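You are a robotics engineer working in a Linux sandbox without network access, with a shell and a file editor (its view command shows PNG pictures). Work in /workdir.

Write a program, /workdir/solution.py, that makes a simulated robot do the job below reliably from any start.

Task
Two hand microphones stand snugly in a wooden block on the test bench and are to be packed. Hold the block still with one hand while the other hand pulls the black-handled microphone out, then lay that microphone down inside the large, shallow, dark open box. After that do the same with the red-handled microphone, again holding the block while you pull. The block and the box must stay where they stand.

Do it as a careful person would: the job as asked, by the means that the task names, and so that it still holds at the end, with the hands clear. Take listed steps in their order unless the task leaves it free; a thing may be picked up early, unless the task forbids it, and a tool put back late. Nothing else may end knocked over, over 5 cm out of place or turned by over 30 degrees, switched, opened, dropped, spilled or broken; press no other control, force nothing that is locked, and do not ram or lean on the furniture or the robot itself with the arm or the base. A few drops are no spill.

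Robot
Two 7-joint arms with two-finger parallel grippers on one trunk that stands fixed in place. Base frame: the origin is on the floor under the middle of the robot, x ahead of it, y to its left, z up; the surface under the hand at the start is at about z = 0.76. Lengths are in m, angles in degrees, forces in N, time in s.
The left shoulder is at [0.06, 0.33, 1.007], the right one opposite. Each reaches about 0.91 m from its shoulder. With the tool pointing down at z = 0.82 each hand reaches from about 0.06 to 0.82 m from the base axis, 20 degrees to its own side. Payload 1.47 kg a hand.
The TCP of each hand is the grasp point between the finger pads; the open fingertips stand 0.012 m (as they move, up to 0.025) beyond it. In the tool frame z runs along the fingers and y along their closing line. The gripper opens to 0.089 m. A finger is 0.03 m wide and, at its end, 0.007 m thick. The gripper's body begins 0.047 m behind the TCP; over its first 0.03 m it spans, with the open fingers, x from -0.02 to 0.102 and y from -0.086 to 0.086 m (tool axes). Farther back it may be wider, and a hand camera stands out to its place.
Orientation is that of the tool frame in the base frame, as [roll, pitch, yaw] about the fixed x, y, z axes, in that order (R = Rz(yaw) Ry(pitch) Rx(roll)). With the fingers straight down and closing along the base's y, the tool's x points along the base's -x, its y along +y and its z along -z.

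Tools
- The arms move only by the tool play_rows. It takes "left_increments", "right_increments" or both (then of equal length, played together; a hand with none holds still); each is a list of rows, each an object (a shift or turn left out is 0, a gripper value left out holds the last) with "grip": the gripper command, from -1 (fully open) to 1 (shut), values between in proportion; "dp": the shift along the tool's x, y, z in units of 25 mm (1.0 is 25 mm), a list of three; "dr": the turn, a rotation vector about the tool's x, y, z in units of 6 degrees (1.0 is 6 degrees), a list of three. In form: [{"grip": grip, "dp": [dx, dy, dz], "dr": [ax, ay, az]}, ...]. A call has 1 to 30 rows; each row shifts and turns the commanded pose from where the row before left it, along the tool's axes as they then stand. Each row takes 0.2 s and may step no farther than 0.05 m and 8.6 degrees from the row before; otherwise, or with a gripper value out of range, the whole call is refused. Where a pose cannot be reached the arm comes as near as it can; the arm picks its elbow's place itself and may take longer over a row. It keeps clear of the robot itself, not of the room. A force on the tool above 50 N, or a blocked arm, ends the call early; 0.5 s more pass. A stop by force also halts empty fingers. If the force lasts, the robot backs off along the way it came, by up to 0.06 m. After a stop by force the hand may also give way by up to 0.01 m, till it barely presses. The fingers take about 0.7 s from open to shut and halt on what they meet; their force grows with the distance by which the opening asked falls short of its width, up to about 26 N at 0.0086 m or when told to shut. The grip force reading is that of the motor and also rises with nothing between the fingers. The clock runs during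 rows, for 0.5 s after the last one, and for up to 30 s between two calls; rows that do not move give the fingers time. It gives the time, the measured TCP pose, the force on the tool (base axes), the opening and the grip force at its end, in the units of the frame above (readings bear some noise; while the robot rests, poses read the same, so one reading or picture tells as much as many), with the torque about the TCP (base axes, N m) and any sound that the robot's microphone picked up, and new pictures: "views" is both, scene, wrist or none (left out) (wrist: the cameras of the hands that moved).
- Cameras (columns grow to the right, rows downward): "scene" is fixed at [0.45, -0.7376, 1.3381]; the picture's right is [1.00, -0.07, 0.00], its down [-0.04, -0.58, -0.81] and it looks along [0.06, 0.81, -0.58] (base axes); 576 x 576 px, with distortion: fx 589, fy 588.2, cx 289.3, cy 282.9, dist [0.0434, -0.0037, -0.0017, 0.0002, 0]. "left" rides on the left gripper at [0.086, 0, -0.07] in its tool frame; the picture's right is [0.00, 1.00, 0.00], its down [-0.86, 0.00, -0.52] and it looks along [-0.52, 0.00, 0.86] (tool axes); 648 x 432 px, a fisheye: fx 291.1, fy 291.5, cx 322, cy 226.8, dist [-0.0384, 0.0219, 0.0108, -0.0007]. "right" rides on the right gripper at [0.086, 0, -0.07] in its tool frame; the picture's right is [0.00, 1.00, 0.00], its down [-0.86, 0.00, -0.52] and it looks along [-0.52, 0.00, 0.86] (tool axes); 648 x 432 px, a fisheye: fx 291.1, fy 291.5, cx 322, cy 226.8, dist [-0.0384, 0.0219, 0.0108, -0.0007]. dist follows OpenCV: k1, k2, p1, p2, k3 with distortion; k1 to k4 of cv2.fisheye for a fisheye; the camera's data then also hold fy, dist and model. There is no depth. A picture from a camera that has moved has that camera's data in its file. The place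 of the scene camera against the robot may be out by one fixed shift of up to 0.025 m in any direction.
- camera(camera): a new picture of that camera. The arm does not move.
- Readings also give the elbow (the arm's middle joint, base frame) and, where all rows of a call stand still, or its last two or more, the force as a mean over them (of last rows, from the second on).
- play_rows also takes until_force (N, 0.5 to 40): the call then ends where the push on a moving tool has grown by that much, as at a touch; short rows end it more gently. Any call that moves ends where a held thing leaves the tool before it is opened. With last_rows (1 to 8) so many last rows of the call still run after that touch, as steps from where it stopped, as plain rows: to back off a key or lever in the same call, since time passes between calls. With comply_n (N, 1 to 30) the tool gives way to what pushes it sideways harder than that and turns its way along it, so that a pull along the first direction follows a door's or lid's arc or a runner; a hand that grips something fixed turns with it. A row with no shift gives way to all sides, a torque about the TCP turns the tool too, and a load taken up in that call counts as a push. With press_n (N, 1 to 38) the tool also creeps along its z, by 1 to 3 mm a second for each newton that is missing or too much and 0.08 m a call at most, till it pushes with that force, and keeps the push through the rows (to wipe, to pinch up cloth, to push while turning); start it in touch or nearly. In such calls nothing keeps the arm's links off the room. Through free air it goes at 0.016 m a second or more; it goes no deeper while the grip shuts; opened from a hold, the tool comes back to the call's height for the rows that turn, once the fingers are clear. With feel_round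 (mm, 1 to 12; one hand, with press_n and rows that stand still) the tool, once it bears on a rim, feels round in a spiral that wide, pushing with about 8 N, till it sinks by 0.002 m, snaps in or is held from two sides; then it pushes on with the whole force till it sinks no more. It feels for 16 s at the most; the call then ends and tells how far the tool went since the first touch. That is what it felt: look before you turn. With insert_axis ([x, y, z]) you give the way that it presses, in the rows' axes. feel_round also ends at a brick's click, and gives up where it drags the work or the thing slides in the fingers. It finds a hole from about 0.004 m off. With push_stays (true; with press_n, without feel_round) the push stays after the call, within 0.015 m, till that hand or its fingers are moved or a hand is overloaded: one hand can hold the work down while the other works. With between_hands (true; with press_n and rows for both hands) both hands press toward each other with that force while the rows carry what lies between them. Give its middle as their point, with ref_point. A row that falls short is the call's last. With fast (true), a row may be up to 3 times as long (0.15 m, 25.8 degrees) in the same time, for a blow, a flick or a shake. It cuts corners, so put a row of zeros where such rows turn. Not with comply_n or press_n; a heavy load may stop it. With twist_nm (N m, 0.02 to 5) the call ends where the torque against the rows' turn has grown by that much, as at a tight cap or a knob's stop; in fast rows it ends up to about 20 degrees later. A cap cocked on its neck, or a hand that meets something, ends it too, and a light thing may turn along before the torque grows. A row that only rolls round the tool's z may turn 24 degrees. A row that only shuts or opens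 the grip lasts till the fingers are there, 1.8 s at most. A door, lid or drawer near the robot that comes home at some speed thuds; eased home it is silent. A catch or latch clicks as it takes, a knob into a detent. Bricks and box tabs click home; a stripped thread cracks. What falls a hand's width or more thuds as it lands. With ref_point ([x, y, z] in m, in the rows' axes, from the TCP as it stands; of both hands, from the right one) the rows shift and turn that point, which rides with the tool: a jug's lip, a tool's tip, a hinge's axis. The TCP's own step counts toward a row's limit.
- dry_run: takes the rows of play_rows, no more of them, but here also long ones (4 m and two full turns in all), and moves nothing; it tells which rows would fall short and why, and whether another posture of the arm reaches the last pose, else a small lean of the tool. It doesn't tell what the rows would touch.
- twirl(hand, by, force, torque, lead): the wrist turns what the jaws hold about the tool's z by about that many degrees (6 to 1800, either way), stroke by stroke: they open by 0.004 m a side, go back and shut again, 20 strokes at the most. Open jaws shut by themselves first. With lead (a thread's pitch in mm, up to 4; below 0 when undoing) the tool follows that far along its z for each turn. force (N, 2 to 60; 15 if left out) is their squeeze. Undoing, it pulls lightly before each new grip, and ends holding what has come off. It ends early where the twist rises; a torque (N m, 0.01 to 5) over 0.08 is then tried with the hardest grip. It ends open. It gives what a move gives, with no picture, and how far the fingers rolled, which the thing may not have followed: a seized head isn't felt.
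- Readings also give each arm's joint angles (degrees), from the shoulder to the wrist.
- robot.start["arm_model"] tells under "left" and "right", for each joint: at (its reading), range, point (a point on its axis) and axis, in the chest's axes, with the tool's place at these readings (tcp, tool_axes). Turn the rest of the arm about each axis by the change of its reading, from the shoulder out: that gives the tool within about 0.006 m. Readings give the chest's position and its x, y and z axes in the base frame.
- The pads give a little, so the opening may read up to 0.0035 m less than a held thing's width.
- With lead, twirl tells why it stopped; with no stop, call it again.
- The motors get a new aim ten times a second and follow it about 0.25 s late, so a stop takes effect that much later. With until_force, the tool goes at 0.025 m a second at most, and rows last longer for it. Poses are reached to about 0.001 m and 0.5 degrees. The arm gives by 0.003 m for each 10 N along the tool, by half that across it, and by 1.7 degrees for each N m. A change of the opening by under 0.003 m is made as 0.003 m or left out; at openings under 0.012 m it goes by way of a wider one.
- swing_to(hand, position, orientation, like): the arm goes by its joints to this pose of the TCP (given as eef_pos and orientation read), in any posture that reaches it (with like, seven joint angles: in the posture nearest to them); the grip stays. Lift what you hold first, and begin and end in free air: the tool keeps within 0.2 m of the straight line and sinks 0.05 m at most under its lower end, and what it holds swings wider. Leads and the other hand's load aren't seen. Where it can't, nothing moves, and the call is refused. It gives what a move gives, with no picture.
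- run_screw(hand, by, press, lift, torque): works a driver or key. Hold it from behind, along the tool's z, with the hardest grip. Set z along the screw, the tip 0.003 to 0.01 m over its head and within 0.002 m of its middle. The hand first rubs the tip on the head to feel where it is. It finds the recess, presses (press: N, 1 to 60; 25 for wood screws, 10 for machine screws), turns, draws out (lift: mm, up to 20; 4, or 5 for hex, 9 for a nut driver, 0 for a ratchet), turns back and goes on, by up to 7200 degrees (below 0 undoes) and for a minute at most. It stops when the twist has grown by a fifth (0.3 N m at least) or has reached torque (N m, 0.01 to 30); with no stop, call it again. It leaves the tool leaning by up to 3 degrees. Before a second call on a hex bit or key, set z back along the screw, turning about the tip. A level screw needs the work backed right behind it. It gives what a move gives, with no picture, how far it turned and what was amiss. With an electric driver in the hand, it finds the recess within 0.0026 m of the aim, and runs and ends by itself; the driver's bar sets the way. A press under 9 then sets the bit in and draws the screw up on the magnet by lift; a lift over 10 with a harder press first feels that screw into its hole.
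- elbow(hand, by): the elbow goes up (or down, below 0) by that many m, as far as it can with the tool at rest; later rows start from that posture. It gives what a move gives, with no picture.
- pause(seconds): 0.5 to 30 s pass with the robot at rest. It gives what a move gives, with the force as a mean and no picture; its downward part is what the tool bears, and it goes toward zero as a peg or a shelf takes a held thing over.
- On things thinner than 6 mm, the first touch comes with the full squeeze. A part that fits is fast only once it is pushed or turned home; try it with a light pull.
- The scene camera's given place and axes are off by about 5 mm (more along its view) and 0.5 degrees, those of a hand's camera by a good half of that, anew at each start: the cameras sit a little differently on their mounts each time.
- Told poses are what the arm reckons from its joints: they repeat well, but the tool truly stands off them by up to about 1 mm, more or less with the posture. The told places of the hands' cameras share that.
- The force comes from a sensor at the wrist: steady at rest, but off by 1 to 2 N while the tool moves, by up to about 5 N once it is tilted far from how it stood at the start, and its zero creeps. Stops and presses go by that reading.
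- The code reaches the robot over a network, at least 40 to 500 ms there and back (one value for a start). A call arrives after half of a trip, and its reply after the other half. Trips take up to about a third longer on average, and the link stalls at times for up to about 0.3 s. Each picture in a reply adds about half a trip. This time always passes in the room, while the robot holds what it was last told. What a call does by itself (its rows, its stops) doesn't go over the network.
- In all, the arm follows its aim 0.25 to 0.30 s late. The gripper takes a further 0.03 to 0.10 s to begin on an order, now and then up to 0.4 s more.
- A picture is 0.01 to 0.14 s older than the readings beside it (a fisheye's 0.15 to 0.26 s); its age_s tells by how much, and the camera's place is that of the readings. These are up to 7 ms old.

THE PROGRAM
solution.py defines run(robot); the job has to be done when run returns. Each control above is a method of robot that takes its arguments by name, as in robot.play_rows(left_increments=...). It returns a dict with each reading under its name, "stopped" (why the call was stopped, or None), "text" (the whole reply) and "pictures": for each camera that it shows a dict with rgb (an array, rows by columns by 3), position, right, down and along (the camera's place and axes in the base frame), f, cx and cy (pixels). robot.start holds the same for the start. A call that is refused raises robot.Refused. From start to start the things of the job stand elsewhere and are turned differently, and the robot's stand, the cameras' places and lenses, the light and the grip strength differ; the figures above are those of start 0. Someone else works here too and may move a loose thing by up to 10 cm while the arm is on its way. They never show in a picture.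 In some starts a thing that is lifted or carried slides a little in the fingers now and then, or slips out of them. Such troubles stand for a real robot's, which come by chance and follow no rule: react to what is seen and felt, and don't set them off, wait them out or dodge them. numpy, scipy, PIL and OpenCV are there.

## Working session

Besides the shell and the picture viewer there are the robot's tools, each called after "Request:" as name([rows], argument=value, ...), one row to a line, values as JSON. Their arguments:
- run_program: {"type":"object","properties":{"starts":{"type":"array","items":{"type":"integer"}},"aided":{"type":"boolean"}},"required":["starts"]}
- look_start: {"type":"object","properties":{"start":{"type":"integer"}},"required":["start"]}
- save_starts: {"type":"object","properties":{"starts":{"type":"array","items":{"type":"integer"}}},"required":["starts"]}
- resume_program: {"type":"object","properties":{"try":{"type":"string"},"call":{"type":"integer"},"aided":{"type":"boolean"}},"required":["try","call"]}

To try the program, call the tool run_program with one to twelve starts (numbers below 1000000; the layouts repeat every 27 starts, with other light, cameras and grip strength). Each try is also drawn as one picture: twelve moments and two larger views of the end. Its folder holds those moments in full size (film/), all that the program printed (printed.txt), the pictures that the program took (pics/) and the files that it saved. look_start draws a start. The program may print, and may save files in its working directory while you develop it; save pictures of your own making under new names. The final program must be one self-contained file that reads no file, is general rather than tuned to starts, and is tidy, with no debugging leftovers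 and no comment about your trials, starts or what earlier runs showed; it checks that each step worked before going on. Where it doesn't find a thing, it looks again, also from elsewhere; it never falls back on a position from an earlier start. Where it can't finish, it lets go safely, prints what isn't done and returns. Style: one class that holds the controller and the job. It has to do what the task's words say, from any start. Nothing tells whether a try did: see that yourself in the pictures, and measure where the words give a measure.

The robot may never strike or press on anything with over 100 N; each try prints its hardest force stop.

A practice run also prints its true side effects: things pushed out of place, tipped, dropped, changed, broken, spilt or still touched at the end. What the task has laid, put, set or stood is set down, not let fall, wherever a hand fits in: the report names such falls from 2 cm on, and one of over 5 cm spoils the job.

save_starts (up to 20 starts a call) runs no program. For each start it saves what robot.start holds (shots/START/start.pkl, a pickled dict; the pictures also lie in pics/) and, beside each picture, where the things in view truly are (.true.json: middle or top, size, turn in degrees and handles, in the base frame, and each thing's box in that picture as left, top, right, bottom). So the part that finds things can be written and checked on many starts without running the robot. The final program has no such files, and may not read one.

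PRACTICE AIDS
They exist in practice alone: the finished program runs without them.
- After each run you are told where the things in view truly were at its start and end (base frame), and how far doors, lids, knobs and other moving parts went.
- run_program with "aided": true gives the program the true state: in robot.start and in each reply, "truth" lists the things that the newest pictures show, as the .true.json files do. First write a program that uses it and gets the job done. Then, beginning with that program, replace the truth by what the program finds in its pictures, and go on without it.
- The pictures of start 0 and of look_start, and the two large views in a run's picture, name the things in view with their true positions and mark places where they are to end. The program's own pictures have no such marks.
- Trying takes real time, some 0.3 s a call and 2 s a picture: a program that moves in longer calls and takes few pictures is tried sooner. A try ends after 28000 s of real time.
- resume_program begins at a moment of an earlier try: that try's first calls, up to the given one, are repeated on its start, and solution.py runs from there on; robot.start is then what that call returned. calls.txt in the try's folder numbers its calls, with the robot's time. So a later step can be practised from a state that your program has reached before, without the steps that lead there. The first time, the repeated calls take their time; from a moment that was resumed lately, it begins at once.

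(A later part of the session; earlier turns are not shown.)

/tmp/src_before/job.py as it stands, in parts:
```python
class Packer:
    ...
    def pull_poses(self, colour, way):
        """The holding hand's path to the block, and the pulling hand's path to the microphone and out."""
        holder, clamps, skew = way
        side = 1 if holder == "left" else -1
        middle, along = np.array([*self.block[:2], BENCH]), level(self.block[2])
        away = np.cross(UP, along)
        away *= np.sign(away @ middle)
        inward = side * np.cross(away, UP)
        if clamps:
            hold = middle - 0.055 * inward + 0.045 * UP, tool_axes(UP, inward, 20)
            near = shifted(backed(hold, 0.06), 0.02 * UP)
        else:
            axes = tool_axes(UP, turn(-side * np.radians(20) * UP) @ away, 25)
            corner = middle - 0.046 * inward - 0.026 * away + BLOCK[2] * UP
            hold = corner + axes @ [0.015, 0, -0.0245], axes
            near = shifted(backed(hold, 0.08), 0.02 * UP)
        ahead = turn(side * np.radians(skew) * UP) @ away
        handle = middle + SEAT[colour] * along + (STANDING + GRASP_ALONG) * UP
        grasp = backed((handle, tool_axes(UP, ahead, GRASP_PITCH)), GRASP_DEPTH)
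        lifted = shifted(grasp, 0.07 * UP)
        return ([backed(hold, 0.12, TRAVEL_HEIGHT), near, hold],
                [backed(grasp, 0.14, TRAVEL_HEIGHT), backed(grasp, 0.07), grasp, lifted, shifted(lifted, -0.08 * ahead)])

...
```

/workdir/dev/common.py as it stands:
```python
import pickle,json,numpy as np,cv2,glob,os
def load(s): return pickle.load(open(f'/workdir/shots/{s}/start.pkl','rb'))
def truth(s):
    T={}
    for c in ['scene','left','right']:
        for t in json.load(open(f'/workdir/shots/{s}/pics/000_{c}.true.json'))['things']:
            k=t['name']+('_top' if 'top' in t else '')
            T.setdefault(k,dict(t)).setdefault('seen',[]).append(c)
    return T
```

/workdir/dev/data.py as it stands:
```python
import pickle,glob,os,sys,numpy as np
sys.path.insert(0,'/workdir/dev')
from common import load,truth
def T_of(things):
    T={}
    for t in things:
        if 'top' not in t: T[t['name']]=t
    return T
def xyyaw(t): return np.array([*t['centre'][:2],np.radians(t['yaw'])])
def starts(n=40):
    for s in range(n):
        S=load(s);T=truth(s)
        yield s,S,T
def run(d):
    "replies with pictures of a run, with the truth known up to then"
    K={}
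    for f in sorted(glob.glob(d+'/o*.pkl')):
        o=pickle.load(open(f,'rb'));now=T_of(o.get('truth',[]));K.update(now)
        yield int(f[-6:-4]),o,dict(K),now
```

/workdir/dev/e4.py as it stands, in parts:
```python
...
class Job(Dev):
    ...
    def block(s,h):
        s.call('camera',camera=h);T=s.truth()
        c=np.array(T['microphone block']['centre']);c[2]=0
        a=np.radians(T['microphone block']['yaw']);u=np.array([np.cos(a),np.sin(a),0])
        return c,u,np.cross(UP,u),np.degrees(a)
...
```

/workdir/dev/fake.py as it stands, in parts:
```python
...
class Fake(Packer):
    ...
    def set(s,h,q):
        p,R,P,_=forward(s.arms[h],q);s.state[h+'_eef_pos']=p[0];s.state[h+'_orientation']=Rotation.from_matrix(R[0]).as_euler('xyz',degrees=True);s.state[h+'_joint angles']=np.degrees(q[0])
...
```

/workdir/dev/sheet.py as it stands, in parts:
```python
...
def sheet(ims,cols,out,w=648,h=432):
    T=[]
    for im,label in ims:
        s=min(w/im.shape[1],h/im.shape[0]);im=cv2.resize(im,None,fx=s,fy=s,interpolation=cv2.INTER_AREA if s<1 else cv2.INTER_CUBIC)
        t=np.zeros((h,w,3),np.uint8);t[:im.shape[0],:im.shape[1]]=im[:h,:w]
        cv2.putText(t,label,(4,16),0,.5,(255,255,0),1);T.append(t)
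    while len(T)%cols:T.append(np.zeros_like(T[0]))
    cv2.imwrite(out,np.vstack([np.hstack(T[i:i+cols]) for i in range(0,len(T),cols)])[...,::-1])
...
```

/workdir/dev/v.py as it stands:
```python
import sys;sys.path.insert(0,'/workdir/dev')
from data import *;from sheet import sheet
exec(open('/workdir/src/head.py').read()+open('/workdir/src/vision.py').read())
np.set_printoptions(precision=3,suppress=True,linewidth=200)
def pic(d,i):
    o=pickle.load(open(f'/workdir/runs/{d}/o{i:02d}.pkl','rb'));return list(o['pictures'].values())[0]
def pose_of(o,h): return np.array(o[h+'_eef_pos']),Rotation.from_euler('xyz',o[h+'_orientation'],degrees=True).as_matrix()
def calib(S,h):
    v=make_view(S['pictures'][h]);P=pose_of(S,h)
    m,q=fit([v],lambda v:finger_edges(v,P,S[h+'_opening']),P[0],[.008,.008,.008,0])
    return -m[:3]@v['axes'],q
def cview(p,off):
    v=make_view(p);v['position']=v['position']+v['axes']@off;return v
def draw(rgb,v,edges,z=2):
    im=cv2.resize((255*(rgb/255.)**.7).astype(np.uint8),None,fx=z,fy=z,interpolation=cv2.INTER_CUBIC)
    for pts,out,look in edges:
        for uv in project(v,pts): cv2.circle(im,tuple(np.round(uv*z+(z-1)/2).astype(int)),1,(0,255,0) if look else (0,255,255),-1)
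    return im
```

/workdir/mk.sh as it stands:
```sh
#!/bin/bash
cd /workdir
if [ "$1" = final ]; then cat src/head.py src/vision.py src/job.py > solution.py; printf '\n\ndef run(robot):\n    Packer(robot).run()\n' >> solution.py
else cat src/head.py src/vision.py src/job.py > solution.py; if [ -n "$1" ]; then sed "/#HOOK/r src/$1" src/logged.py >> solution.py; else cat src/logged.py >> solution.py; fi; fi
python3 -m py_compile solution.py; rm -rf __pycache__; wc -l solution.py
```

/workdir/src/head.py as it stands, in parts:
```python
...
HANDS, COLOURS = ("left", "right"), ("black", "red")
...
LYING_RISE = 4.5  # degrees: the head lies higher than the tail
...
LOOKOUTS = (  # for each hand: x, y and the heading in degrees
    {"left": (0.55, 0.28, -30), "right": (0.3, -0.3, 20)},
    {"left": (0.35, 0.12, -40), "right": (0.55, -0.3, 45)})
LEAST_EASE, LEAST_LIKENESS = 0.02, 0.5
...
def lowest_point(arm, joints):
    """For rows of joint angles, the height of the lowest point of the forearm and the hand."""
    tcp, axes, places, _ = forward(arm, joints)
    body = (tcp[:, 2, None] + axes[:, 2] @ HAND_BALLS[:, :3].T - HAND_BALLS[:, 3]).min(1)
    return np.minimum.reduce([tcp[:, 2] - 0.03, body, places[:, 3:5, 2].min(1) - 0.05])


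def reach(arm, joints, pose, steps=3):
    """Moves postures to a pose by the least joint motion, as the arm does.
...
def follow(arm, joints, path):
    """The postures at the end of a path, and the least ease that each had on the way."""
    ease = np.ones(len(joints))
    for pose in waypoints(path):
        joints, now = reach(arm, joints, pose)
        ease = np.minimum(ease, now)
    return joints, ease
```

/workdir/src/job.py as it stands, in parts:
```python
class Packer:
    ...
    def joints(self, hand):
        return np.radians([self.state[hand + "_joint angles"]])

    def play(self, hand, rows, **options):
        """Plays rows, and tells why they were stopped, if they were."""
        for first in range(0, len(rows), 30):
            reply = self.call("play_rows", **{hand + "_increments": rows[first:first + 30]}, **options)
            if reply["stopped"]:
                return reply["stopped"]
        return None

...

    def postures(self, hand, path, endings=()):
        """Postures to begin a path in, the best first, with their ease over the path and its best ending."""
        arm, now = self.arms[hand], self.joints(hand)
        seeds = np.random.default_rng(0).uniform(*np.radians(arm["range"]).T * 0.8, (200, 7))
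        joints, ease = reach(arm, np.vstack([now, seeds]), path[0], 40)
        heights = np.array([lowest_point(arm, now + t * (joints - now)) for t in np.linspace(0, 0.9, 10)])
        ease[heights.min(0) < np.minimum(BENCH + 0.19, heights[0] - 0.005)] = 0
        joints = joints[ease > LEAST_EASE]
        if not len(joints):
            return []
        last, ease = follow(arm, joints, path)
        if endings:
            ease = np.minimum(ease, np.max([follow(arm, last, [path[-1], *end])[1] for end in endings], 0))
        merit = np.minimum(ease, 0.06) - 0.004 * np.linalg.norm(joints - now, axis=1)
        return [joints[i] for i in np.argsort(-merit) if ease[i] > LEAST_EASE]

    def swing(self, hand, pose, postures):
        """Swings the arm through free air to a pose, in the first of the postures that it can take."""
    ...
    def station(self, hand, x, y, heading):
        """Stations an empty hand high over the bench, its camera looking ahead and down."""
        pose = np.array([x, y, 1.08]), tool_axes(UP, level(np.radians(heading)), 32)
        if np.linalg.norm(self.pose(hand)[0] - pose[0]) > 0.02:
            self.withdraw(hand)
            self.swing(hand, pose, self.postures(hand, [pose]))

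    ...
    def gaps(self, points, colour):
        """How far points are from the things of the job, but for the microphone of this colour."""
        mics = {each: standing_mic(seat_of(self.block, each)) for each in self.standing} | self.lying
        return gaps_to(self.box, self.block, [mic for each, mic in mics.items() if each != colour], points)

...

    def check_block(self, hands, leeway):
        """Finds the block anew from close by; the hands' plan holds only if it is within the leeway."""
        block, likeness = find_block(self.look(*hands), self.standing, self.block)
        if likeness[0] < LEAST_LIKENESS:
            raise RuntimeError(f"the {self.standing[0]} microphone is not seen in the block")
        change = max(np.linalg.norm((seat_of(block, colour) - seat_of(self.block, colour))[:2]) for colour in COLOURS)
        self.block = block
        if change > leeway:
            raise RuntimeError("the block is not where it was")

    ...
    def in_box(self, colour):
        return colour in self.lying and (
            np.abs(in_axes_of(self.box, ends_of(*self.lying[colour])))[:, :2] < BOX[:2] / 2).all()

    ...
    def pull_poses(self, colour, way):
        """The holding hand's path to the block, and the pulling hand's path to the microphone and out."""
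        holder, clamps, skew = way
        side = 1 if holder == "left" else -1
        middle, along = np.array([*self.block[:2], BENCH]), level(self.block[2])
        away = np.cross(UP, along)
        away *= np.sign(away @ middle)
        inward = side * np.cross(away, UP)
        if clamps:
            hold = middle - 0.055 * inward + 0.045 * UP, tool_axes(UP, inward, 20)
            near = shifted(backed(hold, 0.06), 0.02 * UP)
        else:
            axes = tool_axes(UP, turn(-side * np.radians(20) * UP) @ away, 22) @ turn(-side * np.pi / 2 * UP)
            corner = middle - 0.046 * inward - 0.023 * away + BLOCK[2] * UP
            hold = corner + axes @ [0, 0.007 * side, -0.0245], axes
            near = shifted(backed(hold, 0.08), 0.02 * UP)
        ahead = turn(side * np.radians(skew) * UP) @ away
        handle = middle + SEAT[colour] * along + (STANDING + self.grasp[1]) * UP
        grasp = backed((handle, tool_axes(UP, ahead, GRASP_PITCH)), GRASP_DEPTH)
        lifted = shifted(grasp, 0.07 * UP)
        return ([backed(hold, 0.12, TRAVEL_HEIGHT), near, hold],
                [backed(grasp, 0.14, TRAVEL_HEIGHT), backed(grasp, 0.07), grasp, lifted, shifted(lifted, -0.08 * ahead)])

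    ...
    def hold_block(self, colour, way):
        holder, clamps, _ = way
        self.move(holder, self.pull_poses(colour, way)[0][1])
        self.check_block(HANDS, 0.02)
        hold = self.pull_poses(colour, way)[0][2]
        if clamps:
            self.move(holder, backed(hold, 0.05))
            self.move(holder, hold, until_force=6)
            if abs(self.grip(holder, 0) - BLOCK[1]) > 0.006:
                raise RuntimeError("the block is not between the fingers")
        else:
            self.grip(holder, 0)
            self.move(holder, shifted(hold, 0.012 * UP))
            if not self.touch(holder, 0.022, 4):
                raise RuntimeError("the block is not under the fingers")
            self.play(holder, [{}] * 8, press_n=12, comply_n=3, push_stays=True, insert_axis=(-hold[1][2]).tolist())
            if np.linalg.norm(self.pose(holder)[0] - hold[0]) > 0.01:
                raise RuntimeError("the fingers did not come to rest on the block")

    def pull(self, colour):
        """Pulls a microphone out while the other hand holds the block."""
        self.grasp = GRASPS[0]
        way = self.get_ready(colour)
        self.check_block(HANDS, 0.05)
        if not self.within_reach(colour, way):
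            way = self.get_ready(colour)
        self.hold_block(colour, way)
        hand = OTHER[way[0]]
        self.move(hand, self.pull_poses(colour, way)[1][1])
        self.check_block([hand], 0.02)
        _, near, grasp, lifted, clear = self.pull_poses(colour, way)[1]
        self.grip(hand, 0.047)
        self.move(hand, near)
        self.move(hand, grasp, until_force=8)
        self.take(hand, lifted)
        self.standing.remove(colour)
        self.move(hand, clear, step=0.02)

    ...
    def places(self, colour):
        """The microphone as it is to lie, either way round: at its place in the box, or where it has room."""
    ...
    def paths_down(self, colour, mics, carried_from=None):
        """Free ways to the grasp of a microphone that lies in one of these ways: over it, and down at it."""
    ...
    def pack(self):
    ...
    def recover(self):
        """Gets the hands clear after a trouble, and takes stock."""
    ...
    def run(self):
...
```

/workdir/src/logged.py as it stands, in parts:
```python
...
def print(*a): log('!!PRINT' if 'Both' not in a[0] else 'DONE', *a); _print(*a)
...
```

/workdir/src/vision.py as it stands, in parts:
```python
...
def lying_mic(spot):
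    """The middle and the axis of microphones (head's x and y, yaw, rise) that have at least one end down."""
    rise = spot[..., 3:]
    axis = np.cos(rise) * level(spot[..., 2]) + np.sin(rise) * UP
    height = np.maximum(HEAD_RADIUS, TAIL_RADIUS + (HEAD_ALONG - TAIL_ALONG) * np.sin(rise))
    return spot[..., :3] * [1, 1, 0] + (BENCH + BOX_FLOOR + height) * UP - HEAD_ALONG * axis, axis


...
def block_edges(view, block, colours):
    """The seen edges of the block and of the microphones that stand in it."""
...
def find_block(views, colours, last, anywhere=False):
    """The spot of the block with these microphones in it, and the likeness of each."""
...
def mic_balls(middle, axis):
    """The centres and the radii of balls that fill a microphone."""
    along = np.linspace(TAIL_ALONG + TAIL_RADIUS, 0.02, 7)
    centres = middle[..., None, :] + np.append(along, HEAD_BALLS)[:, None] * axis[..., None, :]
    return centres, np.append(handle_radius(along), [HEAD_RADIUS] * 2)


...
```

```bash
cd /workdir && cat > dev/t_why.py <<'EOF'
from fake import *
f=Fake(25);f.block=np.array([0.8578,0.1046,4.966]);f.box=np.array([0.4166,-0.2564,2.4183])
f.set('left',np.radians([[76.6, 36.5, -143.2, 138.7, 75.8, 96.5, -114.4]]));f.set('right',np.radians([[-33.9, 2.3, -26.9, 120.2, -117.3, -74.5, 61.4]]))
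way=('right',False,60)
for c in COLOURS:
    H,P=f.pull_poses(c,way);E=f.paths_down(c,f.places(c),P[-1])
    print(c,'holds',len(f.postures('right',H)),'pulls',len(f.postures('left',P)),'endings',len(E),'pulls+end',len(f.postures('left',P,E)))
    for h,path,E in(('right',H,[]),('left',P,E)):
        arm=f.arms[h];seeds=np.random.default_rng(0).uniform(*np.radians(arm["range"]).T*.8,(600,7))
        q,e=reach(arm,seeds,path[0],40);q=q[e>.02];last,e=follow(arm,q,path);print(h,len(q),'path ok',(e>.02).sum(),'best %.3f'%e.max())
        if E:
            ee=np.array([np.minimum(e,follow(arm,last,[path[-1],*x])[1]) for x in E]);print(' endings best',ee.max(1).round(3),(ee.max(0)>.02).sum());e=ee.max(0)
        now=f.joints(h);hs=np.array([lowest_point(arm,now+t*(q-now)) for t in np.linspace(0,.9,10)]).min(0)
        print(' heights',np.sort(hs[e>.02])[::-1][:30].round(2))
print(f.arms['left']['range'].T)
EOF
python3 dev/t_why.py
```

```text
black holds 44 pulls 21 endings 10 pulls+end 0
right 306 path ok 137 best 0.057
 heights [1.05 1.05 1.05 1.05 1.05 1.05 1.05 1.05 1.05 1.05 1.05 1.05 1.05 1.05
 1.05 1.05 1.05 1.05 1.05 1.05 1.05 1.05 1.05 1.05 1.05 1.05 1.05 1.05
 1.05 1.05]
left 322 path ok 219 best 0.095
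 endings best [0.078 0.    0.036 0.    0.074 0.    0.027 0.    0.071 0.   ] 114
 heights [1.05 1.04 1.02 0.99 0.88 0.88 0.88 0.87 0.86 0.86 0.86 0.85 0.85 0.85
 0.84 0.84 0.84 0.84 0.84 0.83 0.83 0.81 0.81 0.8  0.79 0.78 0.78 0.78
 0.78 0.76]
red holds 44 pulls 18 endings 10 pulls+end 0
right 306 path ok 137 best 0.057
 heights [1.05 1.05 1.05 1.05 1.05 1.05 1.05 1.05 1.05 1.05 1.05 1.05 1.05 1.05
 1.05 1.05 1.05 1.05 1.05 1.05 1.05 1.05 1.05 1.05 1.05 1.05 1.05 1.05
 1.05 1.05]
left 335 path ok 224 best 0.086
 endings best [0.074 0.    0.015 0.    0.073 0.    0.    0.    0.068 0.   ] 126
 heights [0.94 0.93 0.92 0.91 0.91 0.91 0.9  0.89 0.88 0.88 0.86 0.86 0.86 0.85
 0.84 0.84 0.84 0.83 0.83 0.83 0.82 0.82 0.82 0.81 0.81 0.81 0.8  0.79
 0.77 0.76]
[[-175. -116. -175.   -3. -175.  -95. -175.]
 [ 175.  118.  175.  181.  175.  178.  175.]]
```

```bash
cd /workdir && python3 - <<'EOF'
p='src/job.py';s=open(p).read()
def sub(a,b):
    global s
    assert s.count(a)==1,(s.count(a),a)
    s=s.replace(a,b)
sub('''    def postures(self, hand, path, endings=()):
        """Postures to begin a path in, the best first, with their ease over the path and its best ending."""
''','''    def postures(self, hand, path, endings=(), like=None):
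        """Postures that the arm can swing to and follow a path and one of its endings in.

        The first are those with the most ease, and nearest to the given posture or the present one.
        """
''')
sub("np.linalg.norm(joints - now, axis=1)","np.linalg.norm(joints - (now if like is None else like), axis=1)")
sub("            self.swing(hand, pose, self.postures(hand, [pose]))","            self.swing(hand, pose, self.postures(hand, [pose], like=np.radians(self.arms[hand][\"at\"])))")
sub("(200, 7)","(300, 7)")
open(p,'w').write(s)
p='src/head.py';s=open(p).read()
sub('"right": (0.3, -0.3, 20)','"right": (0.36, -0.36, 35)')
sub('"left": (0.35, 0.12, -40)','"left": (0.42, 0.12, -30)')
open(p,'w').write(s)
EOF
cat > dev/t_stress.py <<'EOF'
"planning under wrong estimates and random interruptions"
from fake import *
rng=np.random.default_rng(int(sys.argv[1]));bad=0;N=int(sys.argv[2])
class S(Fake):
    def check_block(s,*a): s.block=s.tb+np.r_[rng.normal(0,.002,2),rng.normal(0,.03)];s.tick()
    def check_box(s,*a): s.box=s.tx+np.r_[rng.normal(0,.007,2),rng.normal(0,.015)]
    def check_held(s,h): s.tick()
    def tick(s):
        s.n+=1
        if s.n==s.stop: raise KeyError('stop')
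    def call(s,*a,**k): pass
    def holds_mic(s,h): return s.keeps
    def locate_box(s,*a): return True
    def look(s,*a): return list(a)
    def locate_mics(s,*a):
        s.tries+=1
        if s.tries<s.rounds: return False
        for c in COLOURS:
            if c not in s.standing and c not in s.lying:
                t=rng.uniform(.3,1.2)
                for _ in range(200):
                    sp=np.r_[(s.tb*(1-t)+s.tx*t)[:2]+rng.normal(0,.04,2),rng.uniform(0,6.28),np.radians(LYING_RISE)];m=lying_mic(sp);C,r=mic_balls(*m)
                    if (s.gaps(C,c)-r).min()>0: break
                s.lying[c]=m;s.out.append('drop%s'%(s.gaps(C,c)-r).min().round(3)+str(s.in_box(c)))
        return True
for k in range(N):
    st=int(rng.choice([24,25,rng.integers(27),rng.integers(27),rng.integers(27)]));f=S(st);f.tb,f.tx=f.block.copy(),f.box.copy()
    f.block=f.tb+np.r_[rng.normal(0,.009,2),rng.normal(0,.05)];f.box=f.tx+np.r_[rng.normal(0,.01,2),rng.normal(0,.02)]
    f.n=0;f.tries=0;f.rounds=rng.choice([1,1,2]);f.stop=int(rng.integers(1,13)) if len(sys.argv)>3 else -1;f.keeps=rng.random()<.25;t=time.time()
    try:
        try: f.pack()
        except KeyError: f.out.append('STOP%d'%f.stop);f.recover();f.pack()
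    except RuntimeError as e: bad+=1;print(st,e,'|',*[o for o in f.out if o[0]!='['],round(time.time()-t),flush=True)
    else:
        if f.low<.012: print(st,'low ease %.3f'%f.low,flush=True)
print('bad',bad,'of',N)
EOF
python3 dev/t_stress.py 1 60 > /tmp/f1 2>&1 & python3 dev/t_stress.py 2 45 stop > /tmp/f2 2>&1; wait; cat /tmp/f1 /tmp/f2
```

```text
bad 0 of 60
The red microphone slipped into the box, where the fingers have no room to lay it anew.
7 low ease 0.006
24 the fingers have no free way to the black microphone | l r ('right',False,60) r STOP6 l l r l r drop0.02False 5
4 low ease 0.009
bad 1 of 45
```

```bash
cd /workdir && cat dev/stat.py; grep -E "SEE find_block|picture|pull/|inhand" runs/014_start202/log.txt | sed -E 's/play_rows //; s/ q=.*//; s/ +/ /g' | cut -c1-140 | sed -n 8,24p; cat > dev/t_one.py <<'EOF'
from v import *
ims=[]
for a in sys.argv[1:]:
    d,i=a.split(':');R={r[0]:r for r in run('/workdir/runs/'+d)};_,o,K,now=R[int(i)]
    c,p=list(o['pictures'].items())[0];V=cview(p,o['shift'][c]);tb=xyyaw(K['microphone block'])
    b,q=find_block([V],o['standing'],tb+[.002,-.001,.02]);print(d,(b-tb)*[1000,1000,57.3],q,o['shift'][c]*1000)
    ims+=[(draw(p['rgb'],V,block_edges(V,x,o['standing'])),n) for x,n in((b,'fit'),(tb,'truth'))]
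sheet(ims,2,'/workdir/view/sheet.png',972,648)
EOF
python3 dev/t_one.py 014_start202:8
```

```text
import sys,glob,re,numpy as np
E={}
for r in sys.argv[1:]:
  for f in glob.glob(f'/workdir/runs/{r}_start*/log.txt'):
    who='start'
    for l in open(f):
        if l.startswith('  picture'): who=l.split()[2].replace('/look','')
        m=re.match(r"  SEE (\w+) (.*) (\d+) \[.*like (\S+) (?:err (\S+) mm (\S+) deg)? cpu (\S+)",l)
        if m: E.setdefault((m[1][5:],who[-34:],re.sub(r"[^a-z]","",m[2])),[]).append([float(m[4]),float(m[5] or 0),abs(float(m[6] or 0)),float(m[7])])
for k,v in sorted(E.items()):
    v=np.array(v);print(*k,len(v),'like min %.2f med %.2f | mm med %.1f max %.1f | deg max %.1f | cpu %.1f'%(v[:,0].min(),np.median(v[:,0]),np.median(v[:,1]),v[:,1].max(),v[:,2].max(),v[:,3].max()))
 picture 5 pull/check_block/look right
 SEE find_block ['black', 'red'] 2 [0.822 0.1451 4.918 ] like 0.88 err 4.5 mm -3.2 deg cpu 0.8 [0.88]
t=34.0 swing_to pull/get_ready/swing right p=[0.6974, 0.0262, 1.0398] F=[-1.4, 0.2, 1.1] w=0.0887
t=36.1 swing_to pull/get_ready/swing left p=[0.7246, 0.2764, 1.0401] F=[-0.7, 0.4, -0.9] w=0.0887
t=38.2 pull/hold_block/move right p=[0.7292, 0.0451, 0.887] F=[-1.3, 0.1, 1.1] w=0.0887
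 picture 6 pull/hold_block/check_block/look left
 picture 7 pull/hold_block/check_block/look right
 SEE find_block ['black', 'red'] 2 [0.822 0.1398 4.9786] like 0.84 err 2.3 mm 0.2 deg cpu 0.8 [0.83]
t=41.1 pull/hold_block/grip right p=[0.7289, 0.0454, 0.8861] F=[-1.3, 0.4, 1.1] w=0.0
t=42.9 pull/hold_block/move right p=[0.7948, 0.0782, 0.8476] F=[-1.7, 0.3, 1.0] w=0.0
t=44.8 pull/hold_block/touch right p=[0.7948, 0.0774, 0.8383] F=[-1.2, 0.4, 2.0] w=0.0
t=47.1 pull/hold_block right p=[0.7947, 0.0773, 0.8381] F=[-2.0, -1.1, 11.7] w=0.0
t=49.3 pull/move left p=[0.7614, 0.2216, 0.901] F=[-0.7, 0.2, -1.0] w=0.0887
 picture 8 pull/check_block/look left
 SEE find_block ['black', 'red'] 1 [0.8163 0.148 4.9931] like 0.83 err 7.9 mm 1.1 deg cpu 0.4 [0.55]
t=51.3 pull/grip left p=[0.7613, 0.2209, 0.9005] F=[-0.7, 0.3, -1.0] w=0.0467
t=52.4 pull/move left p=[0.7545, 0.2285, 0.9014] F=[-0.5, 0.2, -1.3] w=0.0467
014_start202 [-3.738  7.1    1.063] [np.float32(0.82883626), np.float32(0.54541874)] [0. 0. 0.]
```

View /workdir/view/sheet.png

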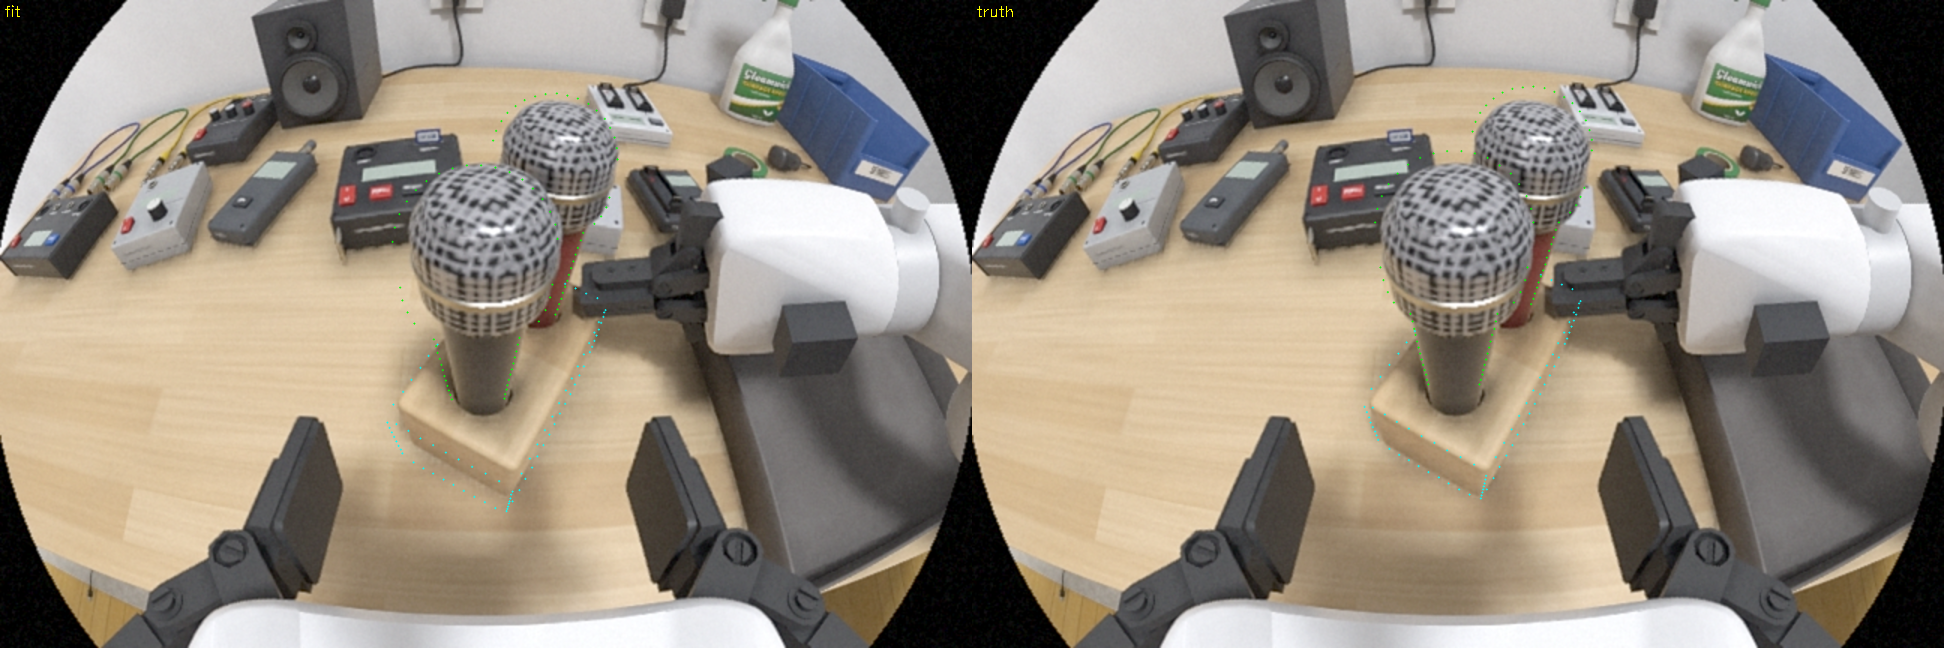

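```bash
cd /workdir && python3 - <<'EOF'
p='src/job.py';s=open(p).read()
def sub(a,b):
    global s
    assert s.count(a)==1,(s.count(a),a)
    s=s.replace(a,b)
sub("self.check_block([hand], 0.02)","self.check_block(0.02)")
s=s.replace("self.check_block(HANDS, ","self.check_block(")
sub("def check_block(self, hands, leeway)","def check_block(self, leeway)")
sub("find_block(self.look(*hands)","find_block(self.look(*HANDS)")
sub("@ away, 22)","@ away, 25)")
open(p,'w').write(s)
EOF
./mk.sh
```

```text
1094 solution.py
```

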